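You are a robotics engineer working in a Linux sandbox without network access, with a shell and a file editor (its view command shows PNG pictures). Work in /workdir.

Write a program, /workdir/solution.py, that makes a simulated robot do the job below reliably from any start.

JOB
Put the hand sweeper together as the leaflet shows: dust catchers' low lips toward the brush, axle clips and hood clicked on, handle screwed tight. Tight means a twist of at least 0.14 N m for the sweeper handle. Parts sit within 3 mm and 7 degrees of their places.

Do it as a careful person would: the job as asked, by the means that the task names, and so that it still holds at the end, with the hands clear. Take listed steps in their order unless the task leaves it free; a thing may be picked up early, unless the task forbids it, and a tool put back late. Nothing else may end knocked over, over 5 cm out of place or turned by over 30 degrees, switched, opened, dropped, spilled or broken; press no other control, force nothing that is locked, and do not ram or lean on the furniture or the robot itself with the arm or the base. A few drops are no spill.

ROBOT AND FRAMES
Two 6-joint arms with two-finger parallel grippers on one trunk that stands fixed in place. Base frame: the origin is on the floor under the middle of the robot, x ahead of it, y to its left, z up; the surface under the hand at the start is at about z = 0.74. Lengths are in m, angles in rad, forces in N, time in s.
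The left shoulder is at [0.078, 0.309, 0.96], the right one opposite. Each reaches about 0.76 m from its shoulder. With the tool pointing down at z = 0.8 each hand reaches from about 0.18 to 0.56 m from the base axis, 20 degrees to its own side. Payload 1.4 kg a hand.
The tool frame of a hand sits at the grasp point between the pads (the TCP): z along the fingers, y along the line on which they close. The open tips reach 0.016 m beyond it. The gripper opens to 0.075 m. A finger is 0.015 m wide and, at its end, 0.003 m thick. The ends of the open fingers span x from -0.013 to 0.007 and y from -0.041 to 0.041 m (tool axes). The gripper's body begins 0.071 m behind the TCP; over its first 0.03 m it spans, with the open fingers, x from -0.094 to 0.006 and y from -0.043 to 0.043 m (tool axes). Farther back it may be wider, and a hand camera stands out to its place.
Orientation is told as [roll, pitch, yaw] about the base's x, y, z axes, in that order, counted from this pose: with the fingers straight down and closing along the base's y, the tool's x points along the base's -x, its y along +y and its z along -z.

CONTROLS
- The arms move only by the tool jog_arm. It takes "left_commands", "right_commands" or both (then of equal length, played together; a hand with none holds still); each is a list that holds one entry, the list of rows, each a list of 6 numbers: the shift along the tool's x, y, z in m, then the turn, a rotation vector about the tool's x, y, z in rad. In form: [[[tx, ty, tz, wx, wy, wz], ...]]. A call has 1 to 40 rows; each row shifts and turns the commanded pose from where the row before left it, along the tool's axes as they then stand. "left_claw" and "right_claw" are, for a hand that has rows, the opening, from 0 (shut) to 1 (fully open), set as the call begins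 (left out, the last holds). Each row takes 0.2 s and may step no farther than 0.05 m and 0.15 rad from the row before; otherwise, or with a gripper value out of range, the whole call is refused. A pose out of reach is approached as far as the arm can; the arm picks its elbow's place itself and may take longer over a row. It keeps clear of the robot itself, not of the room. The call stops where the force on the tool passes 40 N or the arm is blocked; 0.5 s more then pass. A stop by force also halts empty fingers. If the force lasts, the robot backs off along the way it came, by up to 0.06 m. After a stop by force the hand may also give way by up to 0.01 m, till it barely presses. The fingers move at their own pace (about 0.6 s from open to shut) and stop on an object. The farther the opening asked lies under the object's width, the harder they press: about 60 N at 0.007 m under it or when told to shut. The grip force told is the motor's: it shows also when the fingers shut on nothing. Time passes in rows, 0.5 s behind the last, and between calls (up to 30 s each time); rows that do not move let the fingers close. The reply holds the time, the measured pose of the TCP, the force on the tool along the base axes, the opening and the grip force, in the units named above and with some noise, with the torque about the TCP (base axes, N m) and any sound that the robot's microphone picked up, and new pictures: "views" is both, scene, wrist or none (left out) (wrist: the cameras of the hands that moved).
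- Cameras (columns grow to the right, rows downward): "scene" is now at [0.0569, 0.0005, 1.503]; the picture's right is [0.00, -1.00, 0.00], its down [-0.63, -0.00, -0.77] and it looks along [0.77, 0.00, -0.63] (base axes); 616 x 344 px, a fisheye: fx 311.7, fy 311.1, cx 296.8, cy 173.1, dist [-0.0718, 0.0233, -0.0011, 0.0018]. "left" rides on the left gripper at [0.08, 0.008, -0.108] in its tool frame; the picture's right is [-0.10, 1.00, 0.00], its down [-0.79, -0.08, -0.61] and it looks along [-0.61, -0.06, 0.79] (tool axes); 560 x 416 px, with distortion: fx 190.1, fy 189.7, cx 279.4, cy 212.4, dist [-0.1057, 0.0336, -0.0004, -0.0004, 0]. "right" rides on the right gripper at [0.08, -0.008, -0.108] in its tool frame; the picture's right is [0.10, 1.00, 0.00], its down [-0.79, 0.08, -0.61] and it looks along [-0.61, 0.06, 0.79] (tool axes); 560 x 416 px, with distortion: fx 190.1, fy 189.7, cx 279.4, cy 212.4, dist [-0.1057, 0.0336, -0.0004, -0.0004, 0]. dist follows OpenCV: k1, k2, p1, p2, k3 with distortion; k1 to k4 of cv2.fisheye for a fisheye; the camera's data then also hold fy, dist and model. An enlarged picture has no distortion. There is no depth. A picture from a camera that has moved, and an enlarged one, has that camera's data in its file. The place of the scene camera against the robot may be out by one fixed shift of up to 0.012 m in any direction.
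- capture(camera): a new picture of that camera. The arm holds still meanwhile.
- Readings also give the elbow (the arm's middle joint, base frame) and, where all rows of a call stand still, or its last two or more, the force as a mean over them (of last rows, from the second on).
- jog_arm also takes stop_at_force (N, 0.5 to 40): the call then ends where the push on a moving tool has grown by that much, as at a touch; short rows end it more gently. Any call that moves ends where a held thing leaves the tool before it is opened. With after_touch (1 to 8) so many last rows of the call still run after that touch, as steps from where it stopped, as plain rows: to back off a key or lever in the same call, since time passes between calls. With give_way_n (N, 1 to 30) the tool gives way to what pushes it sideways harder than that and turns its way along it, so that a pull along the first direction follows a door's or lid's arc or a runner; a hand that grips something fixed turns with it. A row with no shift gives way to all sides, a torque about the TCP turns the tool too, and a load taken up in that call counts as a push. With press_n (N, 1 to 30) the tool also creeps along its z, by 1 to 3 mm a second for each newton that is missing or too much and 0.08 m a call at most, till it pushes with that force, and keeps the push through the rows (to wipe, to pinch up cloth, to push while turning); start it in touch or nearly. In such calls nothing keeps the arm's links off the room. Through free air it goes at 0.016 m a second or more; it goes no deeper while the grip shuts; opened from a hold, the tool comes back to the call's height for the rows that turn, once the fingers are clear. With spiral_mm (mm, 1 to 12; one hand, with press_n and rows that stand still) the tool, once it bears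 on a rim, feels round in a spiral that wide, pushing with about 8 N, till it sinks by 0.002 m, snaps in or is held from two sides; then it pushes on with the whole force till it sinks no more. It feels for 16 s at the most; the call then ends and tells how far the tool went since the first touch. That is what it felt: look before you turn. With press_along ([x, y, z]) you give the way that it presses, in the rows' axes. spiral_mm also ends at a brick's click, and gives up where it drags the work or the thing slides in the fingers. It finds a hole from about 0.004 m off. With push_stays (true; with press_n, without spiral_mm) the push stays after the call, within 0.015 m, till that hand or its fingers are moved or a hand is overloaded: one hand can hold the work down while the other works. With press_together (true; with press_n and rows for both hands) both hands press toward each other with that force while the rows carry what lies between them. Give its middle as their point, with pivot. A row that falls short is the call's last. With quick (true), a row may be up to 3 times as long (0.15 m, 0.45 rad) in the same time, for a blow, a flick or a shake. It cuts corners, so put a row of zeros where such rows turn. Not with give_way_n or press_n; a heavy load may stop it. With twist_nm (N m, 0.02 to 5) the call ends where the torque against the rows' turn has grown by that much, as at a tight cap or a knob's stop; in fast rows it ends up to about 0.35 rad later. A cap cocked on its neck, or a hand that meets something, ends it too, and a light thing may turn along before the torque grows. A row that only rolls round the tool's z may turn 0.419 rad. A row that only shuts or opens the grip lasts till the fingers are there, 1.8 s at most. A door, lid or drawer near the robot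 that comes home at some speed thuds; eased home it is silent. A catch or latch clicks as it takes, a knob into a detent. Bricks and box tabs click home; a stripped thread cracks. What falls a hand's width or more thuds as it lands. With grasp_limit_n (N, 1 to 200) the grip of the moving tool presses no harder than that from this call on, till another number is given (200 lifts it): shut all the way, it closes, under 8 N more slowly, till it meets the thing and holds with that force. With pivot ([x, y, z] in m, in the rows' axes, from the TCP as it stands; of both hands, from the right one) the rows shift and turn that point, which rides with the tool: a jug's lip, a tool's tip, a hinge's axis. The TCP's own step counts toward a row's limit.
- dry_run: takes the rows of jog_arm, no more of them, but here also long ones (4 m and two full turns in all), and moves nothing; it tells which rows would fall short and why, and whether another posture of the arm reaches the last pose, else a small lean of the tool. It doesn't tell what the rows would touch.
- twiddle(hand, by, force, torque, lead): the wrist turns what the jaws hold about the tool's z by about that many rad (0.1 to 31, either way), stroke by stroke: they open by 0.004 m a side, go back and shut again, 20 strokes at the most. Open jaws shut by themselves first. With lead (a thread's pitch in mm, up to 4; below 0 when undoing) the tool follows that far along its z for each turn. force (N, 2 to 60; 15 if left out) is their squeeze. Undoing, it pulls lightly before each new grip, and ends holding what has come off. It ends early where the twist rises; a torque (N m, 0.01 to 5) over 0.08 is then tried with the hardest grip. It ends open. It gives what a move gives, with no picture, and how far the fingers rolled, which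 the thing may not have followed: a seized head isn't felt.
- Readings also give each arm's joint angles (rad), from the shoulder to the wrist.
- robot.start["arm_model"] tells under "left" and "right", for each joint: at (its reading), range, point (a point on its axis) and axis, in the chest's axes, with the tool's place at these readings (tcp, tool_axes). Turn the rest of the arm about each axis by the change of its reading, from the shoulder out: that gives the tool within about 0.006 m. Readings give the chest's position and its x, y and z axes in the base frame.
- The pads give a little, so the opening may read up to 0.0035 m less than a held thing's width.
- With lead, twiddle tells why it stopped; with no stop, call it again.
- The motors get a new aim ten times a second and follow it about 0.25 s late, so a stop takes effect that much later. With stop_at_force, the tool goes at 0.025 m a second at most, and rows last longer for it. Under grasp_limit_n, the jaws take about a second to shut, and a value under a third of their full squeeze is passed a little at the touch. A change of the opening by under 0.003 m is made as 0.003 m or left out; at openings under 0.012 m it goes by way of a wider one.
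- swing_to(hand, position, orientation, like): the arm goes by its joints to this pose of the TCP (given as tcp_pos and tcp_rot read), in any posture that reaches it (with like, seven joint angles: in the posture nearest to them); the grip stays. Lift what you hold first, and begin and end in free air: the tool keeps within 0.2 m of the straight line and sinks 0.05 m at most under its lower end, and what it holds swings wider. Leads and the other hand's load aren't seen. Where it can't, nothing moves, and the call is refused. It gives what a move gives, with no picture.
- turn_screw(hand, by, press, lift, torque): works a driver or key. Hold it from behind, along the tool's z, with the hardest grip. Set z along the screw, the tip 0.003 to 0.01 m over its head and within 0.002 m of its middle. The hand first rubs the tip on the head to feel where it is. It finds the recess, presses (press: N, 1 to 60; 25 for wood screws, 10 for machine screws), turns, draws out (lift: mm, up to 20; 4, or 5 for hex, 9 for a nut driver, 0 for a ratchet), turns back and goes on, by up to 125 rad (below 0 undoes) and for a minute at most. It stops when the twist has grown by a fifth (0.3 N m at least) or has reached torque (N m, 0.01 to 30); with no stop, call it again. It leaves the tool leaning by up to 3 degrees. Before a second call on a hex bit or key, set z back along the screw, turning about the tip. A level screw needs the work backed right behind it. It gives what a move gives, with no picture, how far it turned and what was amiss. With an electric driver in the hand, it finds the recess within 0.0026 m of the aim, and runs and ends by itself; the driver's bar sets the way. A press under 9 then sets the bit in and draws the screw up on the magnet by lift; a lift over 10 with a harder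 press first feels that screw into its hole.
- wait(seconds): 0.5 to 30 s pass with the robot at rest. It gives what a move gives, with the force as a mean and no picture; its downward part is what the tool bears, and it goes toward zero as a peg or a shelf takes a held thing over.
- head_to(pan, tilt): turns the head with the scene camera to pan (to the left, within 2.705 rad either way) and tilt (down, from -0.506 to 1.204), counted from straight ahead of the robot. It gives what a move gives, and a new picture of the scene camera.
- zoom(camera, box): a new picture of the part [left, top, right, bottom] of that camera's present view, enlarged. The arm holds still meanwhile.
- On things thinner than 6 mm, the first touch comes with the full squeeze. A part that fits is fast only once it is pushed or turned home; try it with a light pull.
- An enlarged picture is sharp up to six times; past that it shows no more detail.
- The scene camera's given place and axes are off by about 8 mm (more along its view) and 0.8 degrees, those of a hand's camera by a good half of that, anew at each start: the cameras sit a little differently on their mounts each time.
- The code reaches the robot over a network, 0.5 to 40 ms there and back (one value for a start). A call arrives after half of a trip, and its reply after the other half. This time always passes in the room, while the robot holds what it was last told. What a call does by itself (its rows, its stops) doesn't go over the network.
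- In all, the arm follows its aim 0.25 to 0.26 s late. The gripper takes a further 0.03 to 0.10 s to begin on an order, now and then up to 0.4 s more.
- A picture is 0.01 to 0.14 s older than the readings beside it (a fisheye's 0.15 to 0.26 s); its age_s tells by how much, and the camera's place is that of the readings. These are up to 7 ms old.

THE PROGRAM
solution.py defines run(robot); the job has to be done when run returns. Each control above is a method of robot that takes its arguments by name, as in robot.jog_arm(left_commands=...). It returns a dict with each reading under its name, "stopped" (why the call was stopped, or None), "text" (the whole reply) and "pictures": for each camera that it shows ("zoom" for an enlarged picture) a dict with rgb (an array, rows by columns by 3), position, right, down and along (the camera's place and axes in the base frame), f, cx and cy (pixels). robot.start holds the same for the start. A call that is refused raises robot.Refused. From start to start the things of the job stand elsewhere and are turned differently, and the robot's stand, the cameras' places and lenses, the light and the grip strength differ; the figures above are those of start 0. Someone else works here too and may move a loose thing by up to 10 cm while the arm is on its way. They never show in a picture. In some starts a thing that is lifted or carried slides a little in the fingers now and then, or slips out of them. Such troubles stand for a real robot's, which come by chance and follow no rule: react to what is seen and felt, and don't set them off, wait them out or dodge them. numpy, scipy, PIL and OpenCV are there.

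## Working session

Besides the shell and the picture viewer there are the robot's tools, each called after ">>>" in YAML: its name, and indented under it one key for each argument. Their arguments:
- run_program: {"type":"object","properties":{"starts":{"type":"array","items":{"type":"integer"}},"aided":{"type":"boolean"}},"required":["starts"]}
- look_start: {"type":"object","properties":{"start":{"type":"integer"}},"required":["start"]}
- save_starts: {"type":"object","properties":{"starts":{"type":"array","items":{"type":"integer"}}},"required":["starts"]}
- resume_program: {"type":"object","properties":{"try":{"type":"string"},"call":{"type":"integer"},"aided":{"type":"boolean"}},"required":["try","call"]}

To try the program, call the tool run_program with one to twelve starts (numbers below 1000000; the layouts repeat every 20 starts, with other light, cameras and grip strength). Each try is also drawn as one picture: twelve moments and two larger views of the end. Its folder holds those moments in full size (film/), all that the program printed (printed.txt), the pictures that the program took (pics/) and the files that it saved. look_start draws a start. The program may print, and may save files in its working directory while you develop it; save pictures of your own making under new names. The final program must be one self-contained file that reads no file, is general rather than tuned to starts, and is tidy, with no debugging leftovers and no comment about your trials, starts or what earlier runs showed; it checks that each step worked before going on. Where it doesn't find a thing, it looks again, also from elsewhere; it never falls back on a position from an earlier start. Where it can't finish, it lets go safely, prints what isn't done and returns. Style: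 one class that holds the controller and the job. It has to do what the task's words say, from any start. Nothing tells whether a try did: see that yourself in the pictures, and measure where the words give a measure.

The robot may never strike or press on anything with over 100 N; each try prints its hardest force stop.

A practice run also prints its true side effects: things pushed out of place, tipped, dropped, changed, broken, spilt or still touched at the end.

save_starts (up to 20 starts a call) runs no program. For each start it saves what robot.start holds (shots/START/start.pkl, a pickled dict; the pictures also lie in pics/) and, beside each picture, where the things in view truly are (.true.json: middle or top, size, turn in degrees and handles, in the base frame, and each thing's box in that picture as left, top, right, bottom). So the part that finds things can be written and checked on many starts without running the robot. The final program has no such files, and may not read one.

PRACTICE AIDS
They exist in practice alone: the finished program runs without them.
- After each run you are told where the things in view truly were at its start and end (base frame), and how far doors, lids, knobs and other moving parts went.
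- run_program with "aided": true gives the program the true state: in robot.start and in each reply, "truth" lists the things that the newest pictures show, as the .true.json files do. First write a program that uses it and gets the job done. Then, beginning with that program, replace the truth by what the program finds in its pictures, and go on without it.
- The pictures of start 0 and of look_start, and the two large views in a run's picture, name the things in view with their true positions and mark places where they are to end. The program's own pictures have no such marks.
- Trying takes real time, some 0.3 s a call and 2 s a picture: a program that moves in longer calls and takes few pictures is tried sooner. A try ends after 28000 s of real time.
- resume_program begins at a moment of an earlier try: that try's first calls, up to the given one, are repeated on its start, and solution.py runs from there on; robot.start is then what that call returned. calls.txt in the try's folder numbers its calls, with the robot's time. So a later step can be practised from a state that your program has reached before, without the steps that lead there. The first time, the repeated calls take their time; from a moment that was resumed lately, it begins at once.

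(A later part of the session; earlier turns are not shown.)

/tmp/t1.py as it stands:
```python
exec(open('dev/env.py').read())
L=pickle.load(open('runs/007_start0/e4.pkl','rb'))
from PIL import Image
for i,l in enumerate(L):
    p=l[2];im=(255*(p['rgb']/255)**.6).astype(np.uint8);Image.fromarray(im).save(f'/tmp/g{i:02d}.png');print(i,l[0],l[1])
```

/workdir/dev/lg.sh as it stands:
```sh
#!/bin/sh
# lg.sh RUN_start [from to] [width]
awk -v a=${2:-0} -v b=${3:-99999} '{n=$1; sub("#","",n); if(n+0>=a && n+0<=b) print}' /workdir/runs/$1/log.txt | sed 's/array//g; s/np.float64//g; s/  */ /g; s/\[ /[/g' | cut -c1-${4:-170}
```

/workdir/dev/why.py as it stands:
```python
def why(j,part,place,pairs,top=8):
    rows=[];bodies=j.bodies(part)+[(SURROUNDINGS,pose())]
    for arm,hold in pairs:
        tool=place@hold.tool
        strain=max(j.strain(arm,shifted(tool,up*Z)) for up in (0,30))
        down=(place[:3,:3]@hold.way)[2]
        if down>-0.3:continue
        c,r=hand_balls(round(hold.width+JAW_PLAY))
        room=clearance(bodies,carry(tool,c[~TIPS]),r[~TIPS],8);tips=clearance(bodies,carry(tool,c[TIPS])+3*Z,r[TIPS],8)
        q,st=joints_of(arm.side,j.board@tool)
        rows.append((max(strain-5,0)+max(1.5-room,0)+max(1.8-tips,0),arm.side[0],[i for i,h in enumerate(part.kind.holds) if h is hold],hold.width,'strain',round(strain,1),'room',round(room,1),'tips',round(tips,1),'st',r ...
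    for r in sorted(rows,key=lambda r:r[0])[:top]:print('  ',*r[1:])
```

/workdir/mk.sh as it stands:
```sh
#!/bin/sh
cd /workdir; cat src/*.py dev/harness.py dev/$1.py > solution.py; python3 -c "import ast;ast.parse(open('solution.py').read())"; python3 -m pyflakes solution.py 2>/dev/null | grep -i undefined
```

```bash
cd /workdir; cat src/b_model.py
```

```text
def clearance(bodies, points, radii, far=12.0):
    """The least room between balls and (shape, pose) bodies, told up to far."""
    least = far
    for form, place in bodies:
        local, reach = carry(inverse(place), points), far + radii[:, None]
        near = np.flatnonzero(((local > form.low.min(0) - reach) & (local < form.high.max(0) + reach)).all(1))
        local = local[near]
        outside = np.maximum(form.low - local[:, None], local[:, None] - form.high).clip(0)
        apart = np.linalg.norm(outside, axis=2)
        point, solid = np.nonzero(apart < reach[near])
        if len(point):
            planes = form.planes[solid]
            depth = (np.einsum('pkc,pc->pk', planes[:, :, :3], local[point]) - planes[:, :, 3]).max(1)
            room = np.where(depth > 0, np.maximum(depth, apart[point, solid]), depth)
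            least = min(least, float((room - radii[near[point]]).min()))
    return least


# ---------------------------------------------------------------- the kit (mm)
# The board's axes are the working frame: x away from the robot, y to its left, z up from its top.

SIDES = (1, -1)
ORIGIN = (0, 0, 0)
BOARD_HALF = np.array([160, 410])
TABLE_TOP = -9
NEST = (40, 0, 0)
AXLE_HEIGHT = 20.5
WHEEL_STANDS = [(-110.5, y, AXLE_HEIGHT) for y in (90, 30, -30, -90)]
ROLLER_STAND = (-120.5, -265.3, 20.2)
COMB_STANDS = [(-55.1, -265.4, 2), (-15.1, -265.4, 2)]
HANDLE_STAND = (125, -365, 4)
SEARCHED = (200, 500)


def board_shape():
    solids = [box((-160, 160), (-410, 410), (TABLE_TOP, 0), WOOD),
              box((-159, 159), (-409, 409), (-40, -0.5), WOOD, drawn=False),
              box((-260, 420), (-600, 700), (-40, TABLE_TOP), TABLE, drawn=False),
              box((-68, -2.2), around(-265.4, 85.2), (0, 9.7), WOOD),
              box(around(HANDLE_STAND[0], 20.1), around(HANDLE_STAND[1], 20.1), (0, 15.7), WOOD)]
    cradles = [(stand, 7.5, 13.6) for stand in WHEEL_STANDS] + [(ROLLER_STAND, 76, 82.2)]
    for s in SIDES:
        for t in SIDES:
            solids += [box((NEST[0] + t * 76.9, NEST[0] + t * 86.3), (s * 85.3, s * 106.7), (0, 9.7), WOOD),
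                       box((NEST[0] + t * 51.4, NEST[0] + t * 72.8), (s * 110.7, s * 120.2), (0, 9.7), WOOD),
                       box(around(60 + t * 25, 11.7), (-245 + s * 45.4, -245 + s * 66), (0, 7.3), WOOD)]
        for (x, y, _), inner, outer in cradles:
            ys = (y + s * inner, y + s * outer)
            solids.append(box(around(x, 9.7), ys, (0, 17.5), WOOD))
            solids += [box((x + t * 4.5, x + t * 9.7), ys, (17.5, 22.6), WOOD) for t in SIDES]
    return shape(solids)


def frame_shape():
    solids = []
    for s in SIDES:
        solids += [box((s * 72.1, s * 76), (-110, 110), (0, 28), GREY),
                   box((s * 30, s * 72.1), (-76, 76), (0, 4), GREY),
                   box((-72.1, 72.1), (s * 107, s * 110), (0, 28), GREY)]
        for ys, notches in (((s * 76, s * 86.1), (-36, 0, 36)), ((s * 102, s * 107), (-36, 36))):
            solids.append(box((-72.1, 72.1), ys, (0, 17.7), GREY))
            starts = [(-72.1, -72.1)] + [(x + 3.4, x + 5) for x in notches]
            ends = [(x - 3.4, x - 5) for x in notches] + [(72.1, 72.1)]
            for (a, a_top), (b, b_top) in zip(starts, ends):
                solids.append(prism([(a, 17.7), (b, 17.7), (b, 26), (b_top, 28), (a_top, 28), (a, 26)], ys, GREY))
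        for t in SIDES:
            peg, ys = (t * 58, s * 81, 0), (s * 71, s * 76)
            solids += [rod(2, peg, (28, 31.8), 2.4, GREY, 12), rod(2, peg, (31.8, 34.6), (2.4, 1.2), GREY, 12),
                       box(around(t * 25, 4.55), ys, (0, 16), GREY)]
            cheek = ((4.55, 16), (1.8, 16), (1.8, 26), (2.9, 28), (4.55, 28))
            solids += [prism([(t * 25 + u * x, z) for x, z in cheek], ys, GREY) for u in SIDES]
    return shape(solids)


def wheel_shape():
    return shape([rod(1, ORIGIN, (-4, 4), 20, BLACK), rod(1, ORIGIN, (-6.6, 6.6), 14.6, WHITE),
                  rod(1, ORIGIN, (-12.3, 12.3), 3, STEEL, 12)]
                 + [rod(1, ORIGIN, (s * 4, s * 6), (20, 18), BLACK) for s in SIDES])


def roller_shape():
    return shape([rod(1, ORIGIN, (-50, 50), 18.5, BLACK, rims=(False, False)),
                  rod(1, ORIGIN, (-68, 68), 8.1, YELLOW), rod(1, ORIGIN, (-74.9, 74.9), 7.3, BLACK),
                  rod(1, ORIGIN, (-83.6, 83.6), 3, STEEL, 12)]
                 + [rod(1, ORIGIN, (s * 68, s * 69.7), (8.1, 7.35), YELLOW) for s in SIDES]
                 + [rod(1, ORIGIN, (s * 83.6, s * 84.8), (3, 2), STEEL, 12) for s in SIDES])


def clip_shape():
    return shape([box((-68.1, 68.1), (-4.9, 4.9), (0, 5.8), YELLOW),
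                  box((-15.8, 15.8), (-2.7, 2.7), (5.8, 24.6), YELLOW)]
                 + [box(around(x, 2.3), (-4, 4), (-3, 0), YELLOW) for x in (-36, 0, 36)]
                 + [rod(2, (s * 58, 0, 0), (-0.02, 5.82), 2.8, BLACK, 12) for s in SIDES])


def comb_shape():
    return shape([box((-1.45, 1.45), (-75.5, 75.5), (8, 17.9), BLUE),
                  box((-1.45, 1.45), (-15.8, 15.8), (17.9, 35.9), BLUE),
                  box((-1, 1), (-70, 70), (0, 8), UNKNOWN, drawn=False)]
                 + [box((-1.45, 1.45), (s * 70, s * 75.4), (0, 8), BLUE) for s in SIDES])


def catcher_shape():
    """Its low lip is at +x."""
    return shape([box((-20.35, 20.35), (-74.9, 74.9), (0, 2), WHITE),
                  box((-20.35, -18), (-74.9, 74.9), (2, 22), WHITE),
                  box((18, 20.35), (-74.9, 74.9), (2, 6.7), WHITE),
                  box((-17.4, 12), (-2.3, 2.3), (2, 45.9), WHITE)]
                 + [box((-18, 18), (s * 72.6, s * 74.9), (2, 22), WHITE) for s in SIDES])


def hood_shape():
    rings = [[(x, y, z), (-x, y, z), (-x, -y, z), (x, -y, z)] for x, y, z in ((79.4, 113.9, 0.5), (78.4, 112.3, 36.8))]
    return shape([loft(*rings, RED), rod(2, ORIGIN, (36.8, 56.5), 13.8, BLACK, rims=(True, False)),
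                  rod(2, ORIGIN, (56.5, 56.6), 13.8, STEEL), rod(2, ORIGIN, (56.6, 56.65), 7.2, BLACK)])


def handle_shape():
    """From the tip of its thread upward."""
    profile = [((0, 2), (3.3, 4.8), BLACK, (True, False)), ((2, 12), 4.8, BLACK, (False, False)),
               ((12, 23), 11, STEEL, (True, False)), ((23, 27.5), (11, 8), STEEL, (False, False)),
               ((27.5, 53), 8, STEEL, (False, False)), ((53, 56), (12.2, 13.2), BLACK, (True, False)),
               ((56, 128), 13.2, BLACK, (False, False)), ((128, 133), (13.2, 9.6), BLACK, (False, True))]
    return shape([rod(2, ORIGIN, ends, radii, paint, rims=rims) for ends, radii, paint, rims in profile])


# ---------------------------------------------------------------- hands and arms

DOWN = np.diag([-1.0, 1.0, -1.0])
PAD = np.array([-2.0, 0.0, 10.0])
FINGER_FRONT = 6.5
FINGER_CUTS = np.array([(16, -6.8, 2.45), (-11.5, -26.5, 7.35), (-38, -43, 18.4), (-60, -93, 27.4)])  # z, back, thick
FRICTION = np.array([7.5, 11.0, 8.5, 6.5, 5.5, 5.0]) / 1000
BACKLASH = 0.004
STIFFNESS = np.array([80.0, 80.0, 80.0, 10.0, 10.0, 10.0])
JOINT_LOW = np.array([-2.5, -1.5, 0.2, -1.27, -1.5, -2.04])
JOINT_HIGH = np.array([2.5, 2.0, 2.75, 1.76, 1.5, 2.04])


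@functools.lru_cache(maxsize=64)
def hand_shape(opening):
    solids = [box((-94, 10), (-46, 46), (-101, -62), UNKNOWN, drawn=False),
              rod(2, (-44.5, 0, 0), (-270, -101), 42, UNKNOWN, 12, drawn=False),
              box((-15, 85), (-14, 14), (-142, -116), UNKNOWN, drawn=False),
              box((72, 110), (-24, 24), (-138, -109), UNKNOWN, drawn=False)]
    for s in SIDES:
        inner = s * (opening / 2 + 0.23)
        rings = [[(FINGER_FRONT, inner, z), (FINGER_FRONT, inner + s * thick, z),
                  (back, inner + s * thick, z), (back, inner, z)] for z, back, thick in FINGER_CUTS]
        solids += [loft(a, b, BLACK) for a, b in zip(rings, rings[1:])]
        solids.append(box((-94, 10), (inner - s * 3, inner + s * 28), (-72, -52), UNKNOWN, drawn=False))
    return shape(solids)


@functools.lru_cache(maxsize=None)
def hand_balls(opening):
    """Centres and radii of balls that cover the hand, in the tool's axes."""
    balls = [(88, s * 5, -119, 24) for s in SIDES] + [(x, 0, -128, 11) for x in range(0, 80, 15)]
    balls += [(-44.5, 0, z, 44) for z in range(-125, -280, -30)]
    balls += [(x, y, z, 11) for x in np.linspace(-87, 0, 7) for y in np.linspace(-38, 38, 6) for z in (-72, -95)]
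    for z in (16, 14, 11, 8, 4, 0, -5, -11, -18, -25, -32, -39, -46, -53, -60, -68):
        back, thick = (np.interp(-z, -FINGER_CUTS[:, 0], FINGER_CUTS[:, k]) for k in (1, 2))
        balls += [(x, s * (opening / 2 + out), z, max(-z - 5, 0) / 15) for s in SIDES for out in (0, thick)
                  for x in np.linspace(back, FINGER_FRONT, 4 + int(-back / 12))]
    balls = np.array(balls, float)
    return balls[:, :3], balls[:, 3]


TIPS = hand_balls(0)[0][:, 2] > 5
JAW_PLAY = 13


def first_joint(side):
    return np.array([60.0, 300.0 if side == 'left' else -300.0, 960.0])


def joints_of(side, tool):
    """The six joint angles for a tool pose in the base frame, and how far the arm stretches for it."""
    x, y, z = tool[:3, :3].T
    wrist = tool[:3, 3] - 166.1 * z - 44.5 * x - first_joint(side)
    swing = math.atan2(wrist[1], wrist[0])
    out = np.array([math.cos(swing), math.sin(swing), 0])
    pitch = math.atan2(z @ out, z[2]) % math.tau
    far, high = wrist @ out - 20 - 74 * math.sin(pitch), wrist[2] - 74 * math.cos(pitch)
    stretch = math.hypot(far, high)
    elbow = math.acos(max(-1, min(0.975, (stretch ** 2 - 264 ** 2 - 252.2 ** 2) / (2 * 264 * 252.2))))
    shoulder = math.atan2(far, high) - math.atan2(252.2 * math.sin(elbow), 264 + 252.2 * math.cos(elbow))
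    hinge = Z * math.sin(pitch) - out * math.cos(pitch)
    aside = math.asin(max(-1, min(1, z[1] * out[0] - z[0] * out[1])))
    return np.array([swing, shoulder, elbow, pitch - shoulder - elbow, aside,
                     math.atan2(-y @ hinge, -x @ hinge)]), stretch


def tool_of(side, joints):
    a = np.degrees(joints)
    links = ((first_joint(side), Z), (20 * X, Y), (264 * Z, Y), (252.2 * Z, Y), (74 * Z, -X), (166.1 * Z, -Z))
    turns = turn([axis * angle for (_, axis), angle in zip(links, a)])
    tool = np.eye(4)
    for (offset, _), axes in zip(links, turns):
        tool = tool @ pose(offset, axes)
    return tool @ pose(44.5 * X)


def trunk_room(side, joints):
    """How near the hand's camera and body come to the space that the robot keeps clear round its trunk."""
    centres = carry(tool_of(side, joints), [(87, 0, -117), (-49, 0, -78)])
    beyond = np.c_[centres[:, 0], np.abs(centres[:, 1]), centres[:, 2]] - (159, 276, 853)
    return (np.linalg.norm(beyond.clip(0), axis=1) - (17, 70)).min()


def give(side, joints, point, push):
    """How far the aim must lie beyond the springy joints for a point of the tool to push upward (N)."""
    tool = tool_of(side, joints) @ pose(point)
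    rates = np.array([gap(tool, tool_of(side, joints + nudge) @ pose(point)) for nudge in np.eye(6) * 1e-5]) * 1e5
    return push * rates[:, 2] / 1000 / STIFFNESS


# ---------------------------------------------------------------- kinds of parts

PITCHES = (-20, -10, 0, 10, 20, 30, 40, 48)
FIRST_TURN = 30
HALF_TURN = pose(axes=turn(180 * Z))


def grasps(deepest, closing, approach, width, final=False, cost=0.0, pitches=PITCHES, liked=15, leeway=25):
    """Ways to hold a part, each a tool pose in its axes, with the fingertips reaching as far as deepest."""
    found = []
    for y in (closing, -closing):
        for pitch in pitches:
            axes = np.array([np.cross(y, approach), y, approach]).T @ turn(-pitch * Y)
            beyond = max((np.array([x, 0, FINGER_CUTS[0, 0]]) - PAD) @ axes.T @ approach
                         for x in (FINGER_FRONT, FINGER_CUTS[0, 1]))
            found.append(SimpleNamespace(tool=pose(deepest - axes @ PAD - beyond * approach, axes), width=width,
                                         way=approach, final=final, onward=[],
                                         cost=cost + ((pitch - liked) / leeway) ** 2))
    return found


def altered(thing, **changes):
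    return SimpleNamespace(**{**vars(thing), **changes})


def kind(name, form, paints, lies, holds, goals, period=180, spin=None, lean=(3, 3), entry=10, drop=0,
         clicks=False, leaning=(), flat=(), weight=0.0):
    """A kind of part.

    lies are its resting poses on a flat top, period the yaw after which it looks the same, and spin the axis
    that it is round about. goals are its places in the frame. It first meets the frame at entry above them,
    and is let go at drop above them.
    """
    flat, leaning = list(flat or lies[:1]), list(leaning)
    twins = [pose(axes=turn(yaw * Z) @ turn(roll * Y)) for yaw in range(0, 360, 15 if spin == 2 else period)
             for roll in ((0, -15, 15, -30, 30) if spin == 1 else (0,))]
    return SimpleNamespace(**locals())


def lying(height, axis=Z, angle=0):
    return pose((0, 0, height), turn(axis * angle))


WHEEL = kind('wheel', wheel_shape(), [BLACK], [lying(20), lying(11.5, X, 70)],
             grasps((0, 0, 5), Y, -Z, 13.2, final=True, pitches=(0, 10, 20, 30))
             + [hold for s in SIDES for hold in grasps((0, s * 6, 0), X, s * Y, 40, cost=2)],
             [pose((x, y, AXLE_HEIGHT)) for y in (94, -94) for x in (36, -36)],
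             spin=1, entry=28, drop=3.5)
ROLLER = kind('brush roller', roller_shape(), [BLACK], [lying(18.5)],
              grasps((0, 0, -8), X, -Z, 37, final=True, liked=10),
              [pose((0, 0, AXLE_HEIGHT))], spin=1, entry=15, weight=0.3)
ON_ITS_SIDE = [lying(5.2, X, 96.5), lying(5.2, X, -96.5)]
CLIP = kind('axle clip', clip_shape(), [YELLOW], ON_ITS_SIDE + [lying(7.3)],
            grasps((0, 0, 9), Y, -Z, 5.4, final=True, liked=10, leeway=13)
            + [hold for s in SIDES for x in (-58, -48, 48, 58) for hold in grasps((x, s * 3.4, 2.9), Z, s * Y, 5.8)]
            + [hold for deepest, roll in (((0, 0, 10), 0), ((0, 2.2, 12), 50), ((0, -2.2, 12), -50),
                                          ((0, 2.2, 15), 90), ((0, -2.2, 15), -90))
               for hold in grasps(deepest, X, turn(roll * X) @ -Z, 31.6, cost=2, pitches=PITCHES + (44, 52, 56))],
            [pose((0, y, 28)) for y in (81, -81)], lean=(14, 3), entry=10, clicks=True,
            leaning=[lying(5, X, roll) for roll in (62, -62)], flat=ON_ITS_SIDE + [lying(3)])
CATCHER = kind('dust catcher', catcher_shape(), [WHITE], [lying(0)],
               grasps((-2.7, 0, 29), Y, -Z, 4.6, final=True)
               + grasps((-2.7, 0, 29), X, -Z, 29.4, final=True, cost=3),
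               [pose((51, 0, 4), turn(180 * Z)), pose((-51, 0, 4))], period=360, lean=(3, 12), entry=31)
COMB = kind('brush comb', comb_shape(), [BLUE], [shifted(lying(1.5, Y, 90), -18 * X), lying(0)],
            grasps((0, 0, 21), Y, -Z, 31.6, final=True) + grasps((0, 0, 21), X, -Z, 2.9, final=True, cost=3)
            + [hold for s in SIDES for y in (-50, 50) for hold in grasps((s * 1.7, y, 9), Z, s * X, 17.9, cost=3)]
            + [hold for s in SIDES for hold in grasps((s * 1.7, 0, 27), Y, s * X, 31.6, cost=2)],
            [pose((x, 0, 16)) for x in (25, -25)], entry=18)
HOOD = kind('hood', hood_shape(), [RED], [lying(0)],
            [hold for yaw in range(0, 180, 30) for hold in
             grasps((0, 0, 39), turn(yaw * Z) @ Y, -Z, 28, final=True, cost=min(yaw, 180 - yaw) / 30,
                    liked=10, leeway=9)],
            [pose((0, 0, 22))], entry=10, clicks=True, weight=2.1)
HANDLE = kind('handle', handle_shape(), [BLACK], [lying(11, Y, 86)],
              [SimpleNamespace(tool=pose(72 * Z, axes) @ pose((5, 0, -2)), width=26.8, way=axes[:, 2], final=True,
                               onward=[pose(axes=turn(-FIRST_TURN * Z))], cost=((tilt - 55) / 20) ** 2)
               for tilt in (45, 55, 65) for axes in [turn(-tilt * Y) @ DOWN]]
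              + [hold for way in (X, Y, -X) for hold in grasps(10 * way + 108 * Z, np.cross(Z, way), way, 26.8, cost=2)],
              [pose((0, 0, 65.8))], period=360, spin=2, entry=13, drop=7.3, weight=1.0)
LEAFLET = (WHEEL, ROLLER, CLIP, CATCHER, COMB, HOOD, HANDLE)


def upright(sort, place, up=Z):
    """The same pose of a round part, rolled so that its z is as near to up as can be."""
    if sort.spin != 1 or abs(place[:3, 1] @ up) > 0.99:
        return place
    y = place[:3, 1]
    x = unit(np.cross(y, up))
    return pose(place[:3, 3], np.array([x, y, np.cross(x, y)]).T)
```

```bash
cd /workdir; cat dev/harness.py dev/t1.py dev/cover.py dev/sum.sh
```

```text
# ================= development harness
import os, pickle, sys, time
np.set_printoptions(precision=2, suppress=True, linewidth=200)
KINDS = {k.name: k for k in (WHEEL, ROLLER, CLIP, CATCHER, COMB, HOOD, HANDLE)}


def draw(view, bodies, others=(), sc=1, spacing=4, im=None, col=(0, 255, 0)):
    if im is None:
        im = (255 * (view.rgb / 255) ** .7).astype(np.uint8)
        im = np.ascontiguousarray(cv2.resize(im, None, fx=sc, fy=sc, interpolation=cv2.INTER_CUBIC)[:, :, ::-1])
    if bodies:
        s = edge_samples(view, bodies, list(others), spacing, most=6000)
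        for u in s.pixels: cv2.circle(im, tuple(((u + .5) * sc * 16 - 8).astype(int)), 8, col, -1, cv2.LINE_8, 4)
    return im


class Counted:
    KNOWN = None
    def __init__(s, robot, n=0):
        s._r, s.n, s.start, s.Refused, s.t, s.trace = robot, n, robot.start, robot.Refused, 0, []
        s.truth = robot.start.get('truth')
    def __getattr__(s, name):
        def call(**kw):
            s.n += 1
            r = getattr(s._r, name)(**kw)
            s.t = r.get('time_s', s.t)
            s.truth = r.get('truth') or s.truth
            s.last = r
            odd = {k: v for k, v in r.items() if v and k not in ('text', 'pictures', 'truth', 'time_s') and not k.startswith(('left_', 'right_', 'chest', 'head')) and 'joints allow' not in k and not k.startswith(('stops so', 'stopped in'))}; odd.pop('stops so far', 0)
            extra = [l for l in r.get('text', '').split('\n') if l.strip() and not l.startswith(('left', 'right', 'chest', 'head', 'time_s', 'heard'))]
            extra = [l for l in extra if not l.startswith(('mean', 'stopped', 'stops so'))]; extra = [l for l in extra if 'stops so far' not in l]
            if extra and name not in ('zoom', 'capture', 'head_to'): print(f'      #{s.n} {name} TEXT', extra, file=LOG)
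            if odd: print(f'      #{s.n} {name}', odd, file=LOG)
            return r
        return call


class Saver(pickle.Pickler):
    def persistent_id(s, o):
        for k in KINDS.values():
            if o is k: return ('kind', k.name)
            if o is k.form: return ('form', k.name)
            if type(o) is SimpleNamespace and hasattr(o, 'way') and any(h is o for h in k.holds):
                for i, h in enumerate(k.holds):
                    if h is o: return ('hold', k.name, i)
            if type(o) is np.ndarray and o.shape == (4, 4):
                for i, g in enumerate(k.goals):
                    if g is o: return ('goal', k.name, i)


class Loader(pickle.Unpickler):
    def persistent_load(s, p):
        k = KINDS[p[1]]
        return k if p[0] == 'kind' else k.form if p[0] == 'form' else k.holds[p[2]] if p[0] == 'hold' else k.goals[p[2]]


def eul(T): return np.r_[T[:3, 3], Rotation.from_matrix(T[:3, :3]).as_euler('xyz', degrees=True)]


class GiveUp(Exception): pass


class Dev(SweeperJob):
    pending = None
    def __init__(s, robot, resume=None):
        os.makedirs('ov', exist_ok=True); os.makedirs('ck', exist_ok=True)
        if resume:
            s.__dict__.update(Loader(open(resume, 'rb')).load())
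            s.ground.form, s.frame.form = board_shape(), frame_shape()
            for a in s.arms: a.__dict__.setdefault('push', 0); a.__dict__.setdefault('unsure', False); a.__dict__.setdefault('unseen', 0); a.__dict__.setdefault('astray', False)
            for p in s.parts: p.failed = collections.Counter()
            for a in s.arms:
                a.__dict__.setdefault('play', 0)
                if hasattr(a, 'hold'): a.hold.__dict__.setdefault('onward', [])
            s.robot = Counted(robot, int(os.path.basename(resume)[:-4]))
        else:
            super().__init__(Counted(robot))
            for a in s.arms: a.lens.rgb = None
    def say(s, *a): print(f'#{s.robot.n} t{s.robot.t:.0f}', *a, file=LOG, flush=True)
    def checkpoint(s, tag=''):
        s.flush()
        Saver(open(f'ck/{s.robot.n}.pkl', 'wb')).dump({k: v for k, v in s.__dict__.items() if k not in ('robot', 'pending')})
        s.say('== checkpoint', tag)
    def flush(s):
        if s.pending:
            n, v = s.pending; s.pending = None
            B = s.bodies(); H = s.hands()
            im = draw(v, B[:2], B[2:] + H, sc=1.3, spacing=7)
            im = draw(v, B[2:], B[:2] + H, sc=1.3, im=im, col=(255, 0, 255))
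            im = draw(v, H, B, sc=1.3, im=im, col=(255, 255, 0), spacing=7)
            cv2.putText(im, str(n), (4, 18), 0, .6, (255, 255, 255), 2)
            cv2.imwrite(f'ov/{n:04d}.jpg', im, [1, 88])
            pickle.dump(dict(view=SimpleNamespace(**{**vars(v), 'hidden_by': [], 'rgb': cv2.imencode('.jpg', v.rgb.astype(np.uint8), [1, 97])[1]}), hands=[(a.opening, s.where(a)) for a in s.arms], frame=s.frame.pose,
                             parts=[(p.kind.name, p.pose) for p in s.parts]), open(f'ov/{n:04d}.pkl', 'wb'))
    def picture(s, *a, **k):
        if sys._getframe(1).f_code.co_name == 'look' and len(a) == 1: return super().picture(*a, **k)
        s.flush(); v = super().picture(*a, **k); s.pending = (s.robot.n, v); return v
    def send(s, arm, aims, opening=None, **k):
        s.flush()
        try: super().send(arm, aims, opening, **k)
        finally:
            s.robot.trace.append((s.robot.n, arm.side, len(aims), arm.goal, arm.joints, arm.lead, arm.lags, joints_of(arm.side, arm.aim)[0], arm.force, arm.opening, s.robot.last.get(arm.side + '_wrist_torque')))
            if VERBOSE > 1: s.say('   send', arm.side, len(aims), 'op', round(arm.opening, 1), 'miss', gap(tool_of(arm.side, arm.goal), tool_of(arm.side, arm.joints)), 'F', arm.force)
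    def find_mount(s, arm):
        f = super().find_mount(arm); s.pending = None
        s.say('mount', arm.side, round(f.share, 2), f.count, screw_of(inverse(arm.told_mount) @ arm.mount))
    def look(s, arm, *a, **k):
        FITS.clear(); b = s.where(arm); v = super().look(arm, *a, **k)
        if VERBOSE: s.say(' look' if v.sure else ' look UNSURE', arm.side, FITS, 'at', s.where(arm)[:3, 3], 'surprise', gap(b, s.where(arm)))
        return v
    def refit(s, view, part, *a):
        FITS.clear(); b = part.pose; r = super().refit(view, part, *a)
        if VERBOSE: s.say('  refit', part.kind.name, FITS, eul(part.pose), 'by', gap(b, part.pose))
        return r
    def find_again(s, view, part):
        FITS.clear(); b = part.pose
        try: super().find_again(view, part)
        finally: s.say('  find', part.kind.name, FITS, None if part.pose is None else eul(part.pose))
    def refit_frame(s, view):
        super().refit_frame(view)
        if VERBOSE: s.say('  frame', eul(s.frame.pose))
    def refit_load(s, view, arm, *a):
        FITS.clear(); b = arm.load.pose; r = super().refit_load(view, arm, *a)
        if VERBOSE: s.say('  load', FITS, 'in frame', eul(inverse(s.frame.pose) @ arm.load.pose), 'by', gap(b, arm.load.pose), 'op', round(arm.opening, 1))
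        return r
    def pick(s, arm, part, hold):
        s.say('PICK', arm.side, part.kind.name, eul(part.pose), 'tool', eul(part.pose @ hold.tool @ pose(axes=DOWN))[3:])
        return super().pick(arm, part, hold)
    def pull(s, arm, part, hold):
        s.say('PULL', arm.side, part.kind.name, eul(part.pose), 'tool', eul(part.pose @ hold.tool @ pose(axes=DOWN))[3:], hold.stroke)
        return super().pull(arm, part, hold)
    def let_go(s, arm, *a):
        if arm.load: s.say(' LET GO at', eul(inverse(s.frame.pose) @ arm.load.pose), 'F', arm.force)
        super().let_go(arm, *a)
    def plan(s, part, goal):
        t = time.process_time(); r = super().plan(part, goal)
        s.say('plan', part.kind.name, r and (round(r.cost, 1), r.first.arm.side, r.then, eul(r.place)), 'cpu', round(time.process_time() - t, 1)); return r
    def recover(s):
        s.flush(); s.checkpoint('recover'); super().recover()
    def insist(s, step, *d):
        def logged(*d):
            try: return step(*d)
            except Setback as e:
                s.say('SETBACK', e); s.setbacks = getattr(s, 'setbacks', 0) + 1
                if s.setbacks > MAXSET: raise GiveUp()
                raise
        super().insist(logged, *d); s.checkpoint(d[0].name if d and hasattr(d[0], 'name') else '')
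    def spot_missing(s, views):
        lost = [p for p in s.parts if p.pose is None]; FITS.clear(); super().spot_missing(views)
        s.say('spotted', [(p.kind.name, None if p.pose is None else eul(p.pose)) for p in lost])
    def swing(s, arm, tool, yaws, pace):
        super().swing(arm, tool, yaws, pace); s.say(' swing', arm.side, yaws[0], yaws[-1], 'twist', arm.twist, 'F', arm.force, 'op', round(arm.opening, 1), s.robot.last[arm.side + '_finger_force'])
    def press(s, arm):
        s.say(' PRESS from', eul(inverse(s.frame.pose) @ arm.load.pose)); n = len(s.robot.trace)
        try: return super().press(arm)
        finally: s.say(' pressed', [t[8].round().tolist() for t in s.robot.trace[n:]], eul(inverse(s.frame.pose) @ arm.load.pose))
    def glide(s, arm, place):
        super().glide(arm, place); s.gl.append(gap(place, arm.load.pose)[:3].round(1).tolist())
    def fit_in(s, arm, place):
        s.gl = []; b = gap(place, arm.load.pose)
        r = super().fit_in(arm, place)
        s.say(' SUNK' if r else ' CAUGHT', arm.load.kind.name, arm.side[0], round(math.degrees(math.acos(-s.where(arm)[2, 2]))), 'from', b.round(1), 'to', gap(place, arm.load.pose).round(1), 'push', arm.push, s.gl)
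        return r
    def check_seat(s, arm, part):
        try: super().check_seat(arm, part)
        finally: s.say('  seat', part.kind.name, FITS[-2:])
    def grip(s, arm, part, hold, place):
        s.say(' GRIP miss', screw_of(inverse(place @ hold.tool) @ s.where(arm))); super().grip(arm, part, hold, place)
    def guarded(s, f):
        import traceback
        try: f()
        except GiveUp: print('gave up')
        except Exception: traceback.print_exc(file=LOG); print('CRASH', traceback.format_exc().split('\n')[-2][:150])
        s.finish()
    def finish(s):
        s.flush(); pickle.dump(s.robot.trace, open('trace.pkl', 'wb'))
        s.say('cpu', round(time.process_time()), 'offsets', [np.degrees(a.offsets) for a in s.arms], 'board', eul(s.board), 'lags', [(a.lags * 1e3).round().tolist() for a in s.arms])


FITS = []
LOG = open('log.txt', 'a')
VERBOSE = 1
MAXSET = 6
_wide = wide_fit
_fp = fit_part
def fit_part(view, kind, place, *a):
    f = _fp(view, kind, place, *a)
    if sys._getframe(1).f_code.co_name == 'hand_over': print('      handover fit', round(f.share, 2), f.count, screw_of(inverse(place) @ f.pose), file=LOG)
    return f
def wide_fit(*a, **k):
    f = _wide(*a, **k); FITS.append((round(float(f.share), 2), f.count)); return f
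def run(robot):
    j=Dev(robot);j.guarded(j.run)
exec(open('/workdir/dev/off.py').read());exec(open('/workdir/dev/why.py').read())
def layout(s):
    j=job(f'runs/028_start{s}/ck/9.pkl' if 1<=s<=12 else f'runs/031_start{s or 20}/ck/9.pkl');j.board=pose(true_board(s))
    for a in j.arms:a.joints=a.goal=joints_of(a.side,pose(REST[a.side],DOWN))[0]
    j.say=lambda *a:None
    return j
def simulate(j,sorts=LEAFLET,talk=True):
    out=[];ok=True
    for sort in LEAFLET:
        for goal in sort.goals:
            if any(p.goal is goal for p in j.parts):continue
            if sort not in sorts:
                p=next(p for p in j.parts if p.kind is sort and p.goal is None);p.goal=goal;p.pose=j.frame.pose@goal;continue
            txt=''
            for step in range(9):
                loose=[a.load for a in j.arms if a.load] or [p for p in j.parts if p.kind is sort and p.goal is None]
                routes=[(r,p) for p in loose[:2] for r in [j.plan(p,goal)] if r]
                if not routes:
                    txt+=' NONE';ok=False
                    if talk:
                        for p in loose:print('   no route',sort.name,eul(p.pose));why(j,p,p.pose,[(a,h) for a in j.arms for h in sort.holds],3)
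                    p=loose[0];p.goal=goal;p.pose=j.frame.pose@goal
                    for a in j.arms:a.load=None
                    break
                r,p=min(routes,key=lambda x:x[0].cost);a=r.first.arm
                if r.then=='pull':
                    h=r.first.hold;txt+=f' PULL{a.side[0]}({r.cost:.0f},{eul(p.pose@h.tool@pose(axes=DOWN))[3:].round()},{h.stroke.round()})';p.pose=shifted(p.pose,.8*h.stroke)
                elif a.load is None:
                    p.pose=r.first.place;a.load=p;a.hold=r.first.hold;a.grip=inverse(a.hold.tool);p.stands=False;txt+=f' {a.side[0]}{a.hold.width:g}({r.cost:.0f})'
                elif r.then=='pass':
                    t=r.taker.arm;t.load=p;t.hold=r.taker.hold;t.grip=inverse(t.hold.tool);a.load=None;txt+=f'>{t.side[0]}{t.hold.width:g}'
                elif r.then=='lay':p.pose=r.place;a.load=None;txt+=' lay'
                else:p.goal=goal;p.pose=j.frame.pose@goal;a.load=None;break
            else:txt+=' LOOP';ok=False
            out.append(sort.name.split()[-1][:4]+txt)
    return ok,' | '.join(out)
if __name__=='__main__' and len(sys.argv)>1 and sys.argv[1]!='lib':
    for s in eval(sys.argv[1]):
        t=time.time();j=layout(s);ok,txt=simulate(j,eval(sys.argv[2]) if len(sys.argv)>2 else LEAFLET);print(s,txt,f'{time.time()-t:.0f}s',flush=True)
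#!/bin/sh
for d in /workdir/runs/$1*; do echo "== $(basename $d)"; grep "SETBACK\|CAUGHT\|JIGGLE\|'stopped'\|thud\|crack\|rror\|TEXT" $d/log.txt | sed 's/array//g; s/  */ /g; s/\[ /[/g' | cut -c1-${2:-130} | head -${3:-25}; grep -v '^ \|^$' $d/printed.txt | tail -1 | cut -c1-200; done
```

```bash
cd /workdir; ./mk.sh t1; (timeout 560 python3 dev/cover.py "range(0,20,2)" > /tmp/c0.txt 2>&1 &) ; timeout 560 python3 dev/cover.py "range(1,20,2)" > /tmp/c1.txt 2>&1; sleep 10; cat /tmp/c0.txt /tmp/c1.txt | cut -c1-330
```

```text
0 whee l13.2(0) | whee l13.2(0) | whee l13.2(1) | whee l13.2(0) | roll l37(0) | clip r5.8(11)>l5.4 | clip r31.6(14)>l5.4 | catc l4.6(1) | catc l4.6(0) | comb l31.6(2) | comb l31.6(3) | hood l28(2) | hand r26.8(0) 3s
2 whee l13.2(1) | whee l13.2(0) | whee l13.2(2) | whee l13.2(1) | roll l37(1) | clip l31.6(17) lay l5.4(1) | clip PULLr(34,[-35. -30.  74.],[-30.   0.   0.]) r31.6(31) lay r5.8(12)>l5.4 | catc l29.4(18) lay l4.6(2) | catc l4.6(0) | comb l31.6(3) | comb l31.6(6) | hood l28(10) | hand r26.8(1) 25s
4 whee l13.2(0) | whee l13.2(0) | whee l13.2(1) | whee l13.2(0) | roll l37(0) | clip r5.8(8)>l5.4 | clip r31.6(12)>l5.4 | catc l4.6(1) | catc l29.4(6) | comb l31.6(2) | comb l31.6(3) | hood l28(2) | hand r26.8(0) 3s
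6 whee l13.2(0) | whee l13.2(0) | whee l13.2(1) | whee l13.2(0) | roll l37(0) | clip l5.4(22) | clip l5.8(16)>r5.4 | catc l29.4(13) | catc l4.6(0) | comb l31.6(2) | comb l31.6(3) | hood l28(2) | hand r26.8(0) 7s
8 whee l13.2(0) | whee l13.2(0) | whee l13.2(1) | whee l13.2(0) | roll l37(0) | clip r31.6(32) lay l5.4(0) | clip PULLr(34,[ 45.   0. -59.],[-15. -42.   0.]) PULLl(33,[  35.    0. -119.],[-45.   0.   0.]) r5.8(18)>l5.4 | catc l4.6(1) | catc l4.6(0) | comb l31.6(2) | comb l31.6(3) | hood l28(2) | hand r26.8(0) 16s
10 whee l13.2(0) | whee l13.2(0) | whee l13.2(3) | whee l13.2(0) | roll l37(1) | clip r5.8(9)>l5.4 | clip r5.4(1) | catc l29.4(7) | catc l4.6(0) | comb l31.6(3) | comb r31.6(2) | hood l28(0) | hand r26.8(0) 4s
   no route axle clip [-154.27 -158.27    3.97 -123.02    1.29   89.73]
   r [64] 5.8 strain 9.4 room 6.2 tips 2.5 st 467 [ 1.3  1.2  0.9  1.4 -0.6  0.1]
   r [48] 5.8 strain 9.4 room 6.4 tips 2.6 st 457 [ 1.3  1.1  1.   1.3 -0.6  0.1]
   r [32] 5.8 strain 9.6 room 7.8 tips 3.0 st 362 [ 1.2  0.8  1.6  0.9 -0.6  0.2]
12 whee l13.2(0) | whee l13.2(0) | whee l13.2(3) | whee l13.2(0) | roll l37(0) | clip l5.4(23) | clip NONE | catc l29.4(6) | catc l4.6(0) | comb l31.6(1) | comb l31.6(2) | hood l28(0) | hand r26.8(0) 4s
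1 whee l13.2(0) | whee l13.2(0) | whee l13.2(1) | whee l13.2(0) | roll l37(0) | clip r31.6(15) lay l5.4(0) | clip r5.4(11) | catc l29.4(13) | catc l4.6(0) | comb l31.6(2) | comb l31.6(3) | hood l28(2) | hand r26.8(0) 10s
3 whee l13.2(0) | whee l13.2(0) | whee l13.2(3) | whee l13.2(0) | roll l37(0) | clip r31.6(12)>l5.4 | clip r5.8(12)>l5.4 | catc l29.4(6) | catc l4.6(0) | comb l31.6(1) | comb l31.6(2) | hood l28(0) | hand r26.8(0) 3s
5 whee l13.2(0) | whee l13.2(0) | whee l13.2(1) | whee l13.2(0) | roll l37(0) | clip r5.8(9)>l5.4 | clip r5.8(11)>l5.4 | catc l4.6(1) | catc l4.6(0) | comb l31.6(2) | comb l31.6(3) | hood l28(2) | hand r26.8(0) 3s
7 whee l13.2(0) | whee l13.2(0) | whee l13.2(2) | whee l13.2(0) | roll l37(1) | clip r5.4(11) lay l5.4(0) | clip r5.8(15)>l5.4 | catc l29.4(14) | catc l4.6(0) | comb l31.6(6) | comb r31.6(3) | hood l28(2) | hand r26.8(0) 11s
9 whee l13.2(0) | whee l13.2(0) | whee l13.2(1) | whee l13.2(0) | roll l37(0) | clip r5.8(15)>l5.4 | clip r5.4(11) | catc l29.4(13) | catc l4.6(0) | comb l31.6(2) | comb l31.6(3) | hood l28(2) | hand r26.8(0) 3s
11 whee l13.2(0) | whee l13.2(0) | whee l13.2(2) | whee l13.2(0) | roll l37(1) | clip r5.4(10) lay l5.4(0) | clip r5.8(13)>l5.4 | catc l29.4(13) | catc l4.6(0) | comb l31.6(6) | comb r31.6(3) | hood l28(2) | hand r26.8(0) 12s
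13 whee l13.2(0) | whee l13.2(0) | whee l13.2(3) | whee l13.2(0) | roll l37(1) | clip r5.8(11)>l5.4 | clip r5.4(1) | catc l4.6(0) | catc l4.6(0) | comb l31.6(3) | comb r31.6(2) | hood l28(2) | hand r26.8(0) 4s
15 whee l13.2(0) | whee l13.2(0) | whee l13.2(3) | whee l13.2(0) | roll l37(1) | clip r5.8(9)>l5.4 | clip r5.8(13)>l5.4 | catc l29.4(7) | catc l4.6(18) lay l29.4(6) | comb l31.6(3) | comb r31.6(2) | hood l28(0) | hand r26.8(0) 9s
17 whee l13.2(0) | whee l13.2(0) | whee l13.2(3) | whee l13.2(0) | roll l37(0) | clip r5.8(9)>l5.4 | clip r5.4(9) | catc l4.6(6) | catc l4.6(0) | comb l31.6(1) | comb l31.6(2) | hood l28(0) | hand r26.8(0) 3s
19 whee l13.2(0) | whee l13.2(0) | whee l13.2(3) | whee l13.2(0) | roll l37(1) | clip r5.8(9)>l5.4 | clip r5.4(1) | catc l29.4(7) | catc l4.6(0) | comb l31.6(3) | comb r31.6(2) | hood l28(1) | hand r26.8(0) 4s
```

```bash
cd /workdir; cat /tmp/c0.txt | tail -3 | cut -c1-330; cat dev/why.py; ls runs | grep "start12\|start32"; dev/lg.sh 033_start32 0 2000 170 | grep -n "clip" | head -40
```

```text
   r [32] 5.8 strain 9.6 room 7.8 tips 3.0 st 362 [ 1.2  0.8  1.6  0.9 -0.6  0.2]
12 whee l13.2(0) | whee l13.2(0) | whee l13.2(3) | whee l13.2(0) | roll l37(0) | clip l5.4(23) | clip NONE | catc l29.4(6) | catc l4.6(0) | comb l31.6(1) | comb l31.6(2) | hood l28(0) | hand r26.8(0) 4s
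14 whee l13.2(0) | whee l13.2(0) | whee l13.2(1) | whee l13.2(0) | roll l37(0) | clip r31.6(14)>l5.4 | clip l31.6(18) lay l5.4(1) | catc l4.6(1) | catc l4.6(0) | comb l31.6(2) | comb l31.6(3) | hood l28(2) | hand r26.8(0) 14s
def why(j,part,place,pairs,top=8):
    rows=[];bodies=j.bodies(part)+[(SURROUNDINGS,pose())]
    for arm,hold in pairs:
        tool=place@hold.tool
        strain=max(j.strain(arm,shifted(tool,up*Z)) for up in (0,30))
        down=(place[:3,:3]@hold.way)[2]
        if down>-0.3:continue
        c,r=hand_balls(round(hold.width+JAW_PLAY))
        room=clearance(bodies,carry(tool,c[~TIPS]),r[~TIPS],8);tips=clearance(bodies,carry(tool,c[TIPS])+3*Z,r[TIPS],8)
        q,st=joints_of(arm.side,j.board@tool)
        rows.append((max(strain-5,0)+max(1.5-room,0)+max(1.8-tips,0),arm.side[0],[i for i,h in enumerate(part.kind.holds) if h is hold],hold.width,'strain',round(strain,1),'room',round(room,1),'tips',round(tips,1),'st',round(st),q.round(1)))
    for r in sorted(rows,key=lambda r:r[0])[:top]:print('  ',*r[1:])
008_start12
028_start12
033_start32
118:#146 t198 plan axle clip (14.0, 'right', 'lay', ([-40., -144., 3., 0., 0., 0.])) cpu 3.5
119:#146 t198 plan axle clip (19.1, 'right', 'pass', ([-21.51, -130.82, 118.03, -48.18, -11.99, 21.18])) cpu 0.2
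120:#146 t198 PICK right axle clip [85.78 -245.65 7.32 -0. 0. 90.01] tool [-0. -40. 90.01]
122:#149 t213 find axle clip [(0.93, 85), (0.94, 83), (0.92, 87), (0.94, 83)] [85. -244.67 7.34 0. -0.19 89.91]
124:#151 t216 refit axle clip [(0.91, 123)] [85.24 -245.36 7.97 -0.57 -0.19 89.87] by [0.24 -0.69 0.63 0. -0.57 -0.04]
128:#155 t222 plan axle clip (11.1, 'right', 'lay', ([-40., -144., 3., 0., 0., 0.])) cpu 3.6
132:#161 t241 plan axle clip (0.1, 'left', 'put', ([40.05, 80.97, 28.13, 0.03, 0.01, -0. ])) cpu 0.1
133:#161 t241 plan axle clip ((19.4), 'left', 'lay', ([-80., 180., 3., 0., 0., -30.])) cpu 5.3
134:#161 t241 PICK left axle clip [-40. -144. 3. 0. 0. 0.] tool [0. -10. 0.]
136:#164 t254 find axle clip [(0.97, 148), (0.82, 150), (0.96, 149), (0.79, 150)] [-40.78 -142.94 3.5 -0.4 0.1 -0.1 ]
138:#166 t256 refit axle clip [(0.96, 172)] [-40.94 -142.92 3.77 -0.47 0.27 -0.12] by [-0.16 0.02 0.27 -0.07 0.17 -0.03]
142:#170 t262 plan axle clip (0.0, 'left', 'put', ([40.05, 80.97, 28.13, 0.03, 0.01, -0. ])) cpu 0.0
153:#185 t279 seat axle clip [(0.96, 173), (0.91, 205)]
154:#185 t279 == checkpoint axle clip
155:#185 t279 plan axle clip (21.8, 'right', 'lay', ([-80., -144., 3., 0., 0., 0.])) cpu 2.7
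156:#185 t279 PICK right axle clip [-152.29 -158.39 -1.17 -86.39 1.54 89.63] tool [2.23 46.37 -178.76]
167:#190 t299 plan axle clip (21.8, 'right', 'lay', ([-80., -144., 3., 0., 0., 0.])) cpu 2.7
168:#190 t299 PICK right axle clip [-152.29 -158.39 -1.17 -86.39 1.54 89.63] tool [2.23 46.37 -178.76]
179:#194 t314 plan axle clip (21.8, 'right', 'lay', ([-80., -144., 3., 0., 0., 0.])) cpu 2.8
180:#194 t314 PICK right axle clip [-152.29 -158.39 -1.17 -86.39 1.54 89.63] tool [2.23 46.37 -178.76]
191:#198 t330 plan axle clip (21.8, 'right', 'lay', ([-80., -144., 3., 0., 0., 0.])) cpu 2.8
192:#198 t330 PICK right axle clip [-152.29 -158.39 -1.17 -86.39 1.54 89.63] tool [2.23 46.37 -178.76]
203:#202 t345 plan axle clip (21.8, 'right', 'lay', ([-80., -144., 3., 0., 0., 0.])) cpu 2.8
204:#202 t345 PICK right axle clip [-152.29 -158.39 -1.17 -86.39 1.54 89.63] tool [2.23 46.37 -178.76]
215:#206 t361 plan axle clip (21.8, 'right', 'lay', ([-80., -144., 3., 0., 0., 0.])) cpu 2.8
216:#206 t361 PICK right axle clip [-152.29 -158.39 -1.17 -86.39 1.54 89.63] tool [2.23 46.37 -178.76]
227:#210 t376 plan axle clip (21.8, 'right', 'lay', ([-80., -144., 3., 0., 0., 0.])) cpu 2.9
228:#210 t376 PICK right axle clip [-152.29 -158.39 -1.17 -86.39 1.54 89.63] tool [2.23 46.37 -178.76]
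```

>>> look_start:
  start: 12

```text
time_s: 0.0
left_tcp_pos: [0.2618, 0.074, 0.9745]
left_tcp_rot: [-0.003, 0.005, -0.004]
left_ft_force: [1.0, -0.1, -0.1]
left_wrist_torque: [-0.03, 0.05, 0.02]
left_gripper_width: 0.075
left_finger_force: 0.1
left_joint angles: [0.74, 0.237, 0.0, 1.583, 1.323, 1.564, 0.737]
left_elbow: [0.1201, 0.2451, 1.2169]
right_tcp_pos: [0.3001, -0.148, 1.0242]
right_tcp_rot: [0.017, -0.016, 0.005]
right_ft_force: [-0.1, -0.4, -0.1]
right_wrist_torque: [0.03, -0.03, -0.01]
right_gripper_width: 0.075
right_finger_force: 0.0
right_joint angles: [0.487, 0.185, 0.0, 1.445, 1.489, 1.562, 0.482]
right_elbow: [0.1211, -0.2681, 1.2191]
chest position: [0.0001, 0.0, 0.96]
chest axes: [[1.0, 0.0004, 0.0], [-0.0004, 1.0, 0.0], [0.0, 0.0, 1.0]]
head pan, tilt: [-0.04, 1.012]
pictures: runs/036_start12/pics/000_scene.png, runs/036_start12/pics/000_right.png, runs/036_start12/pics/000_left.png
```

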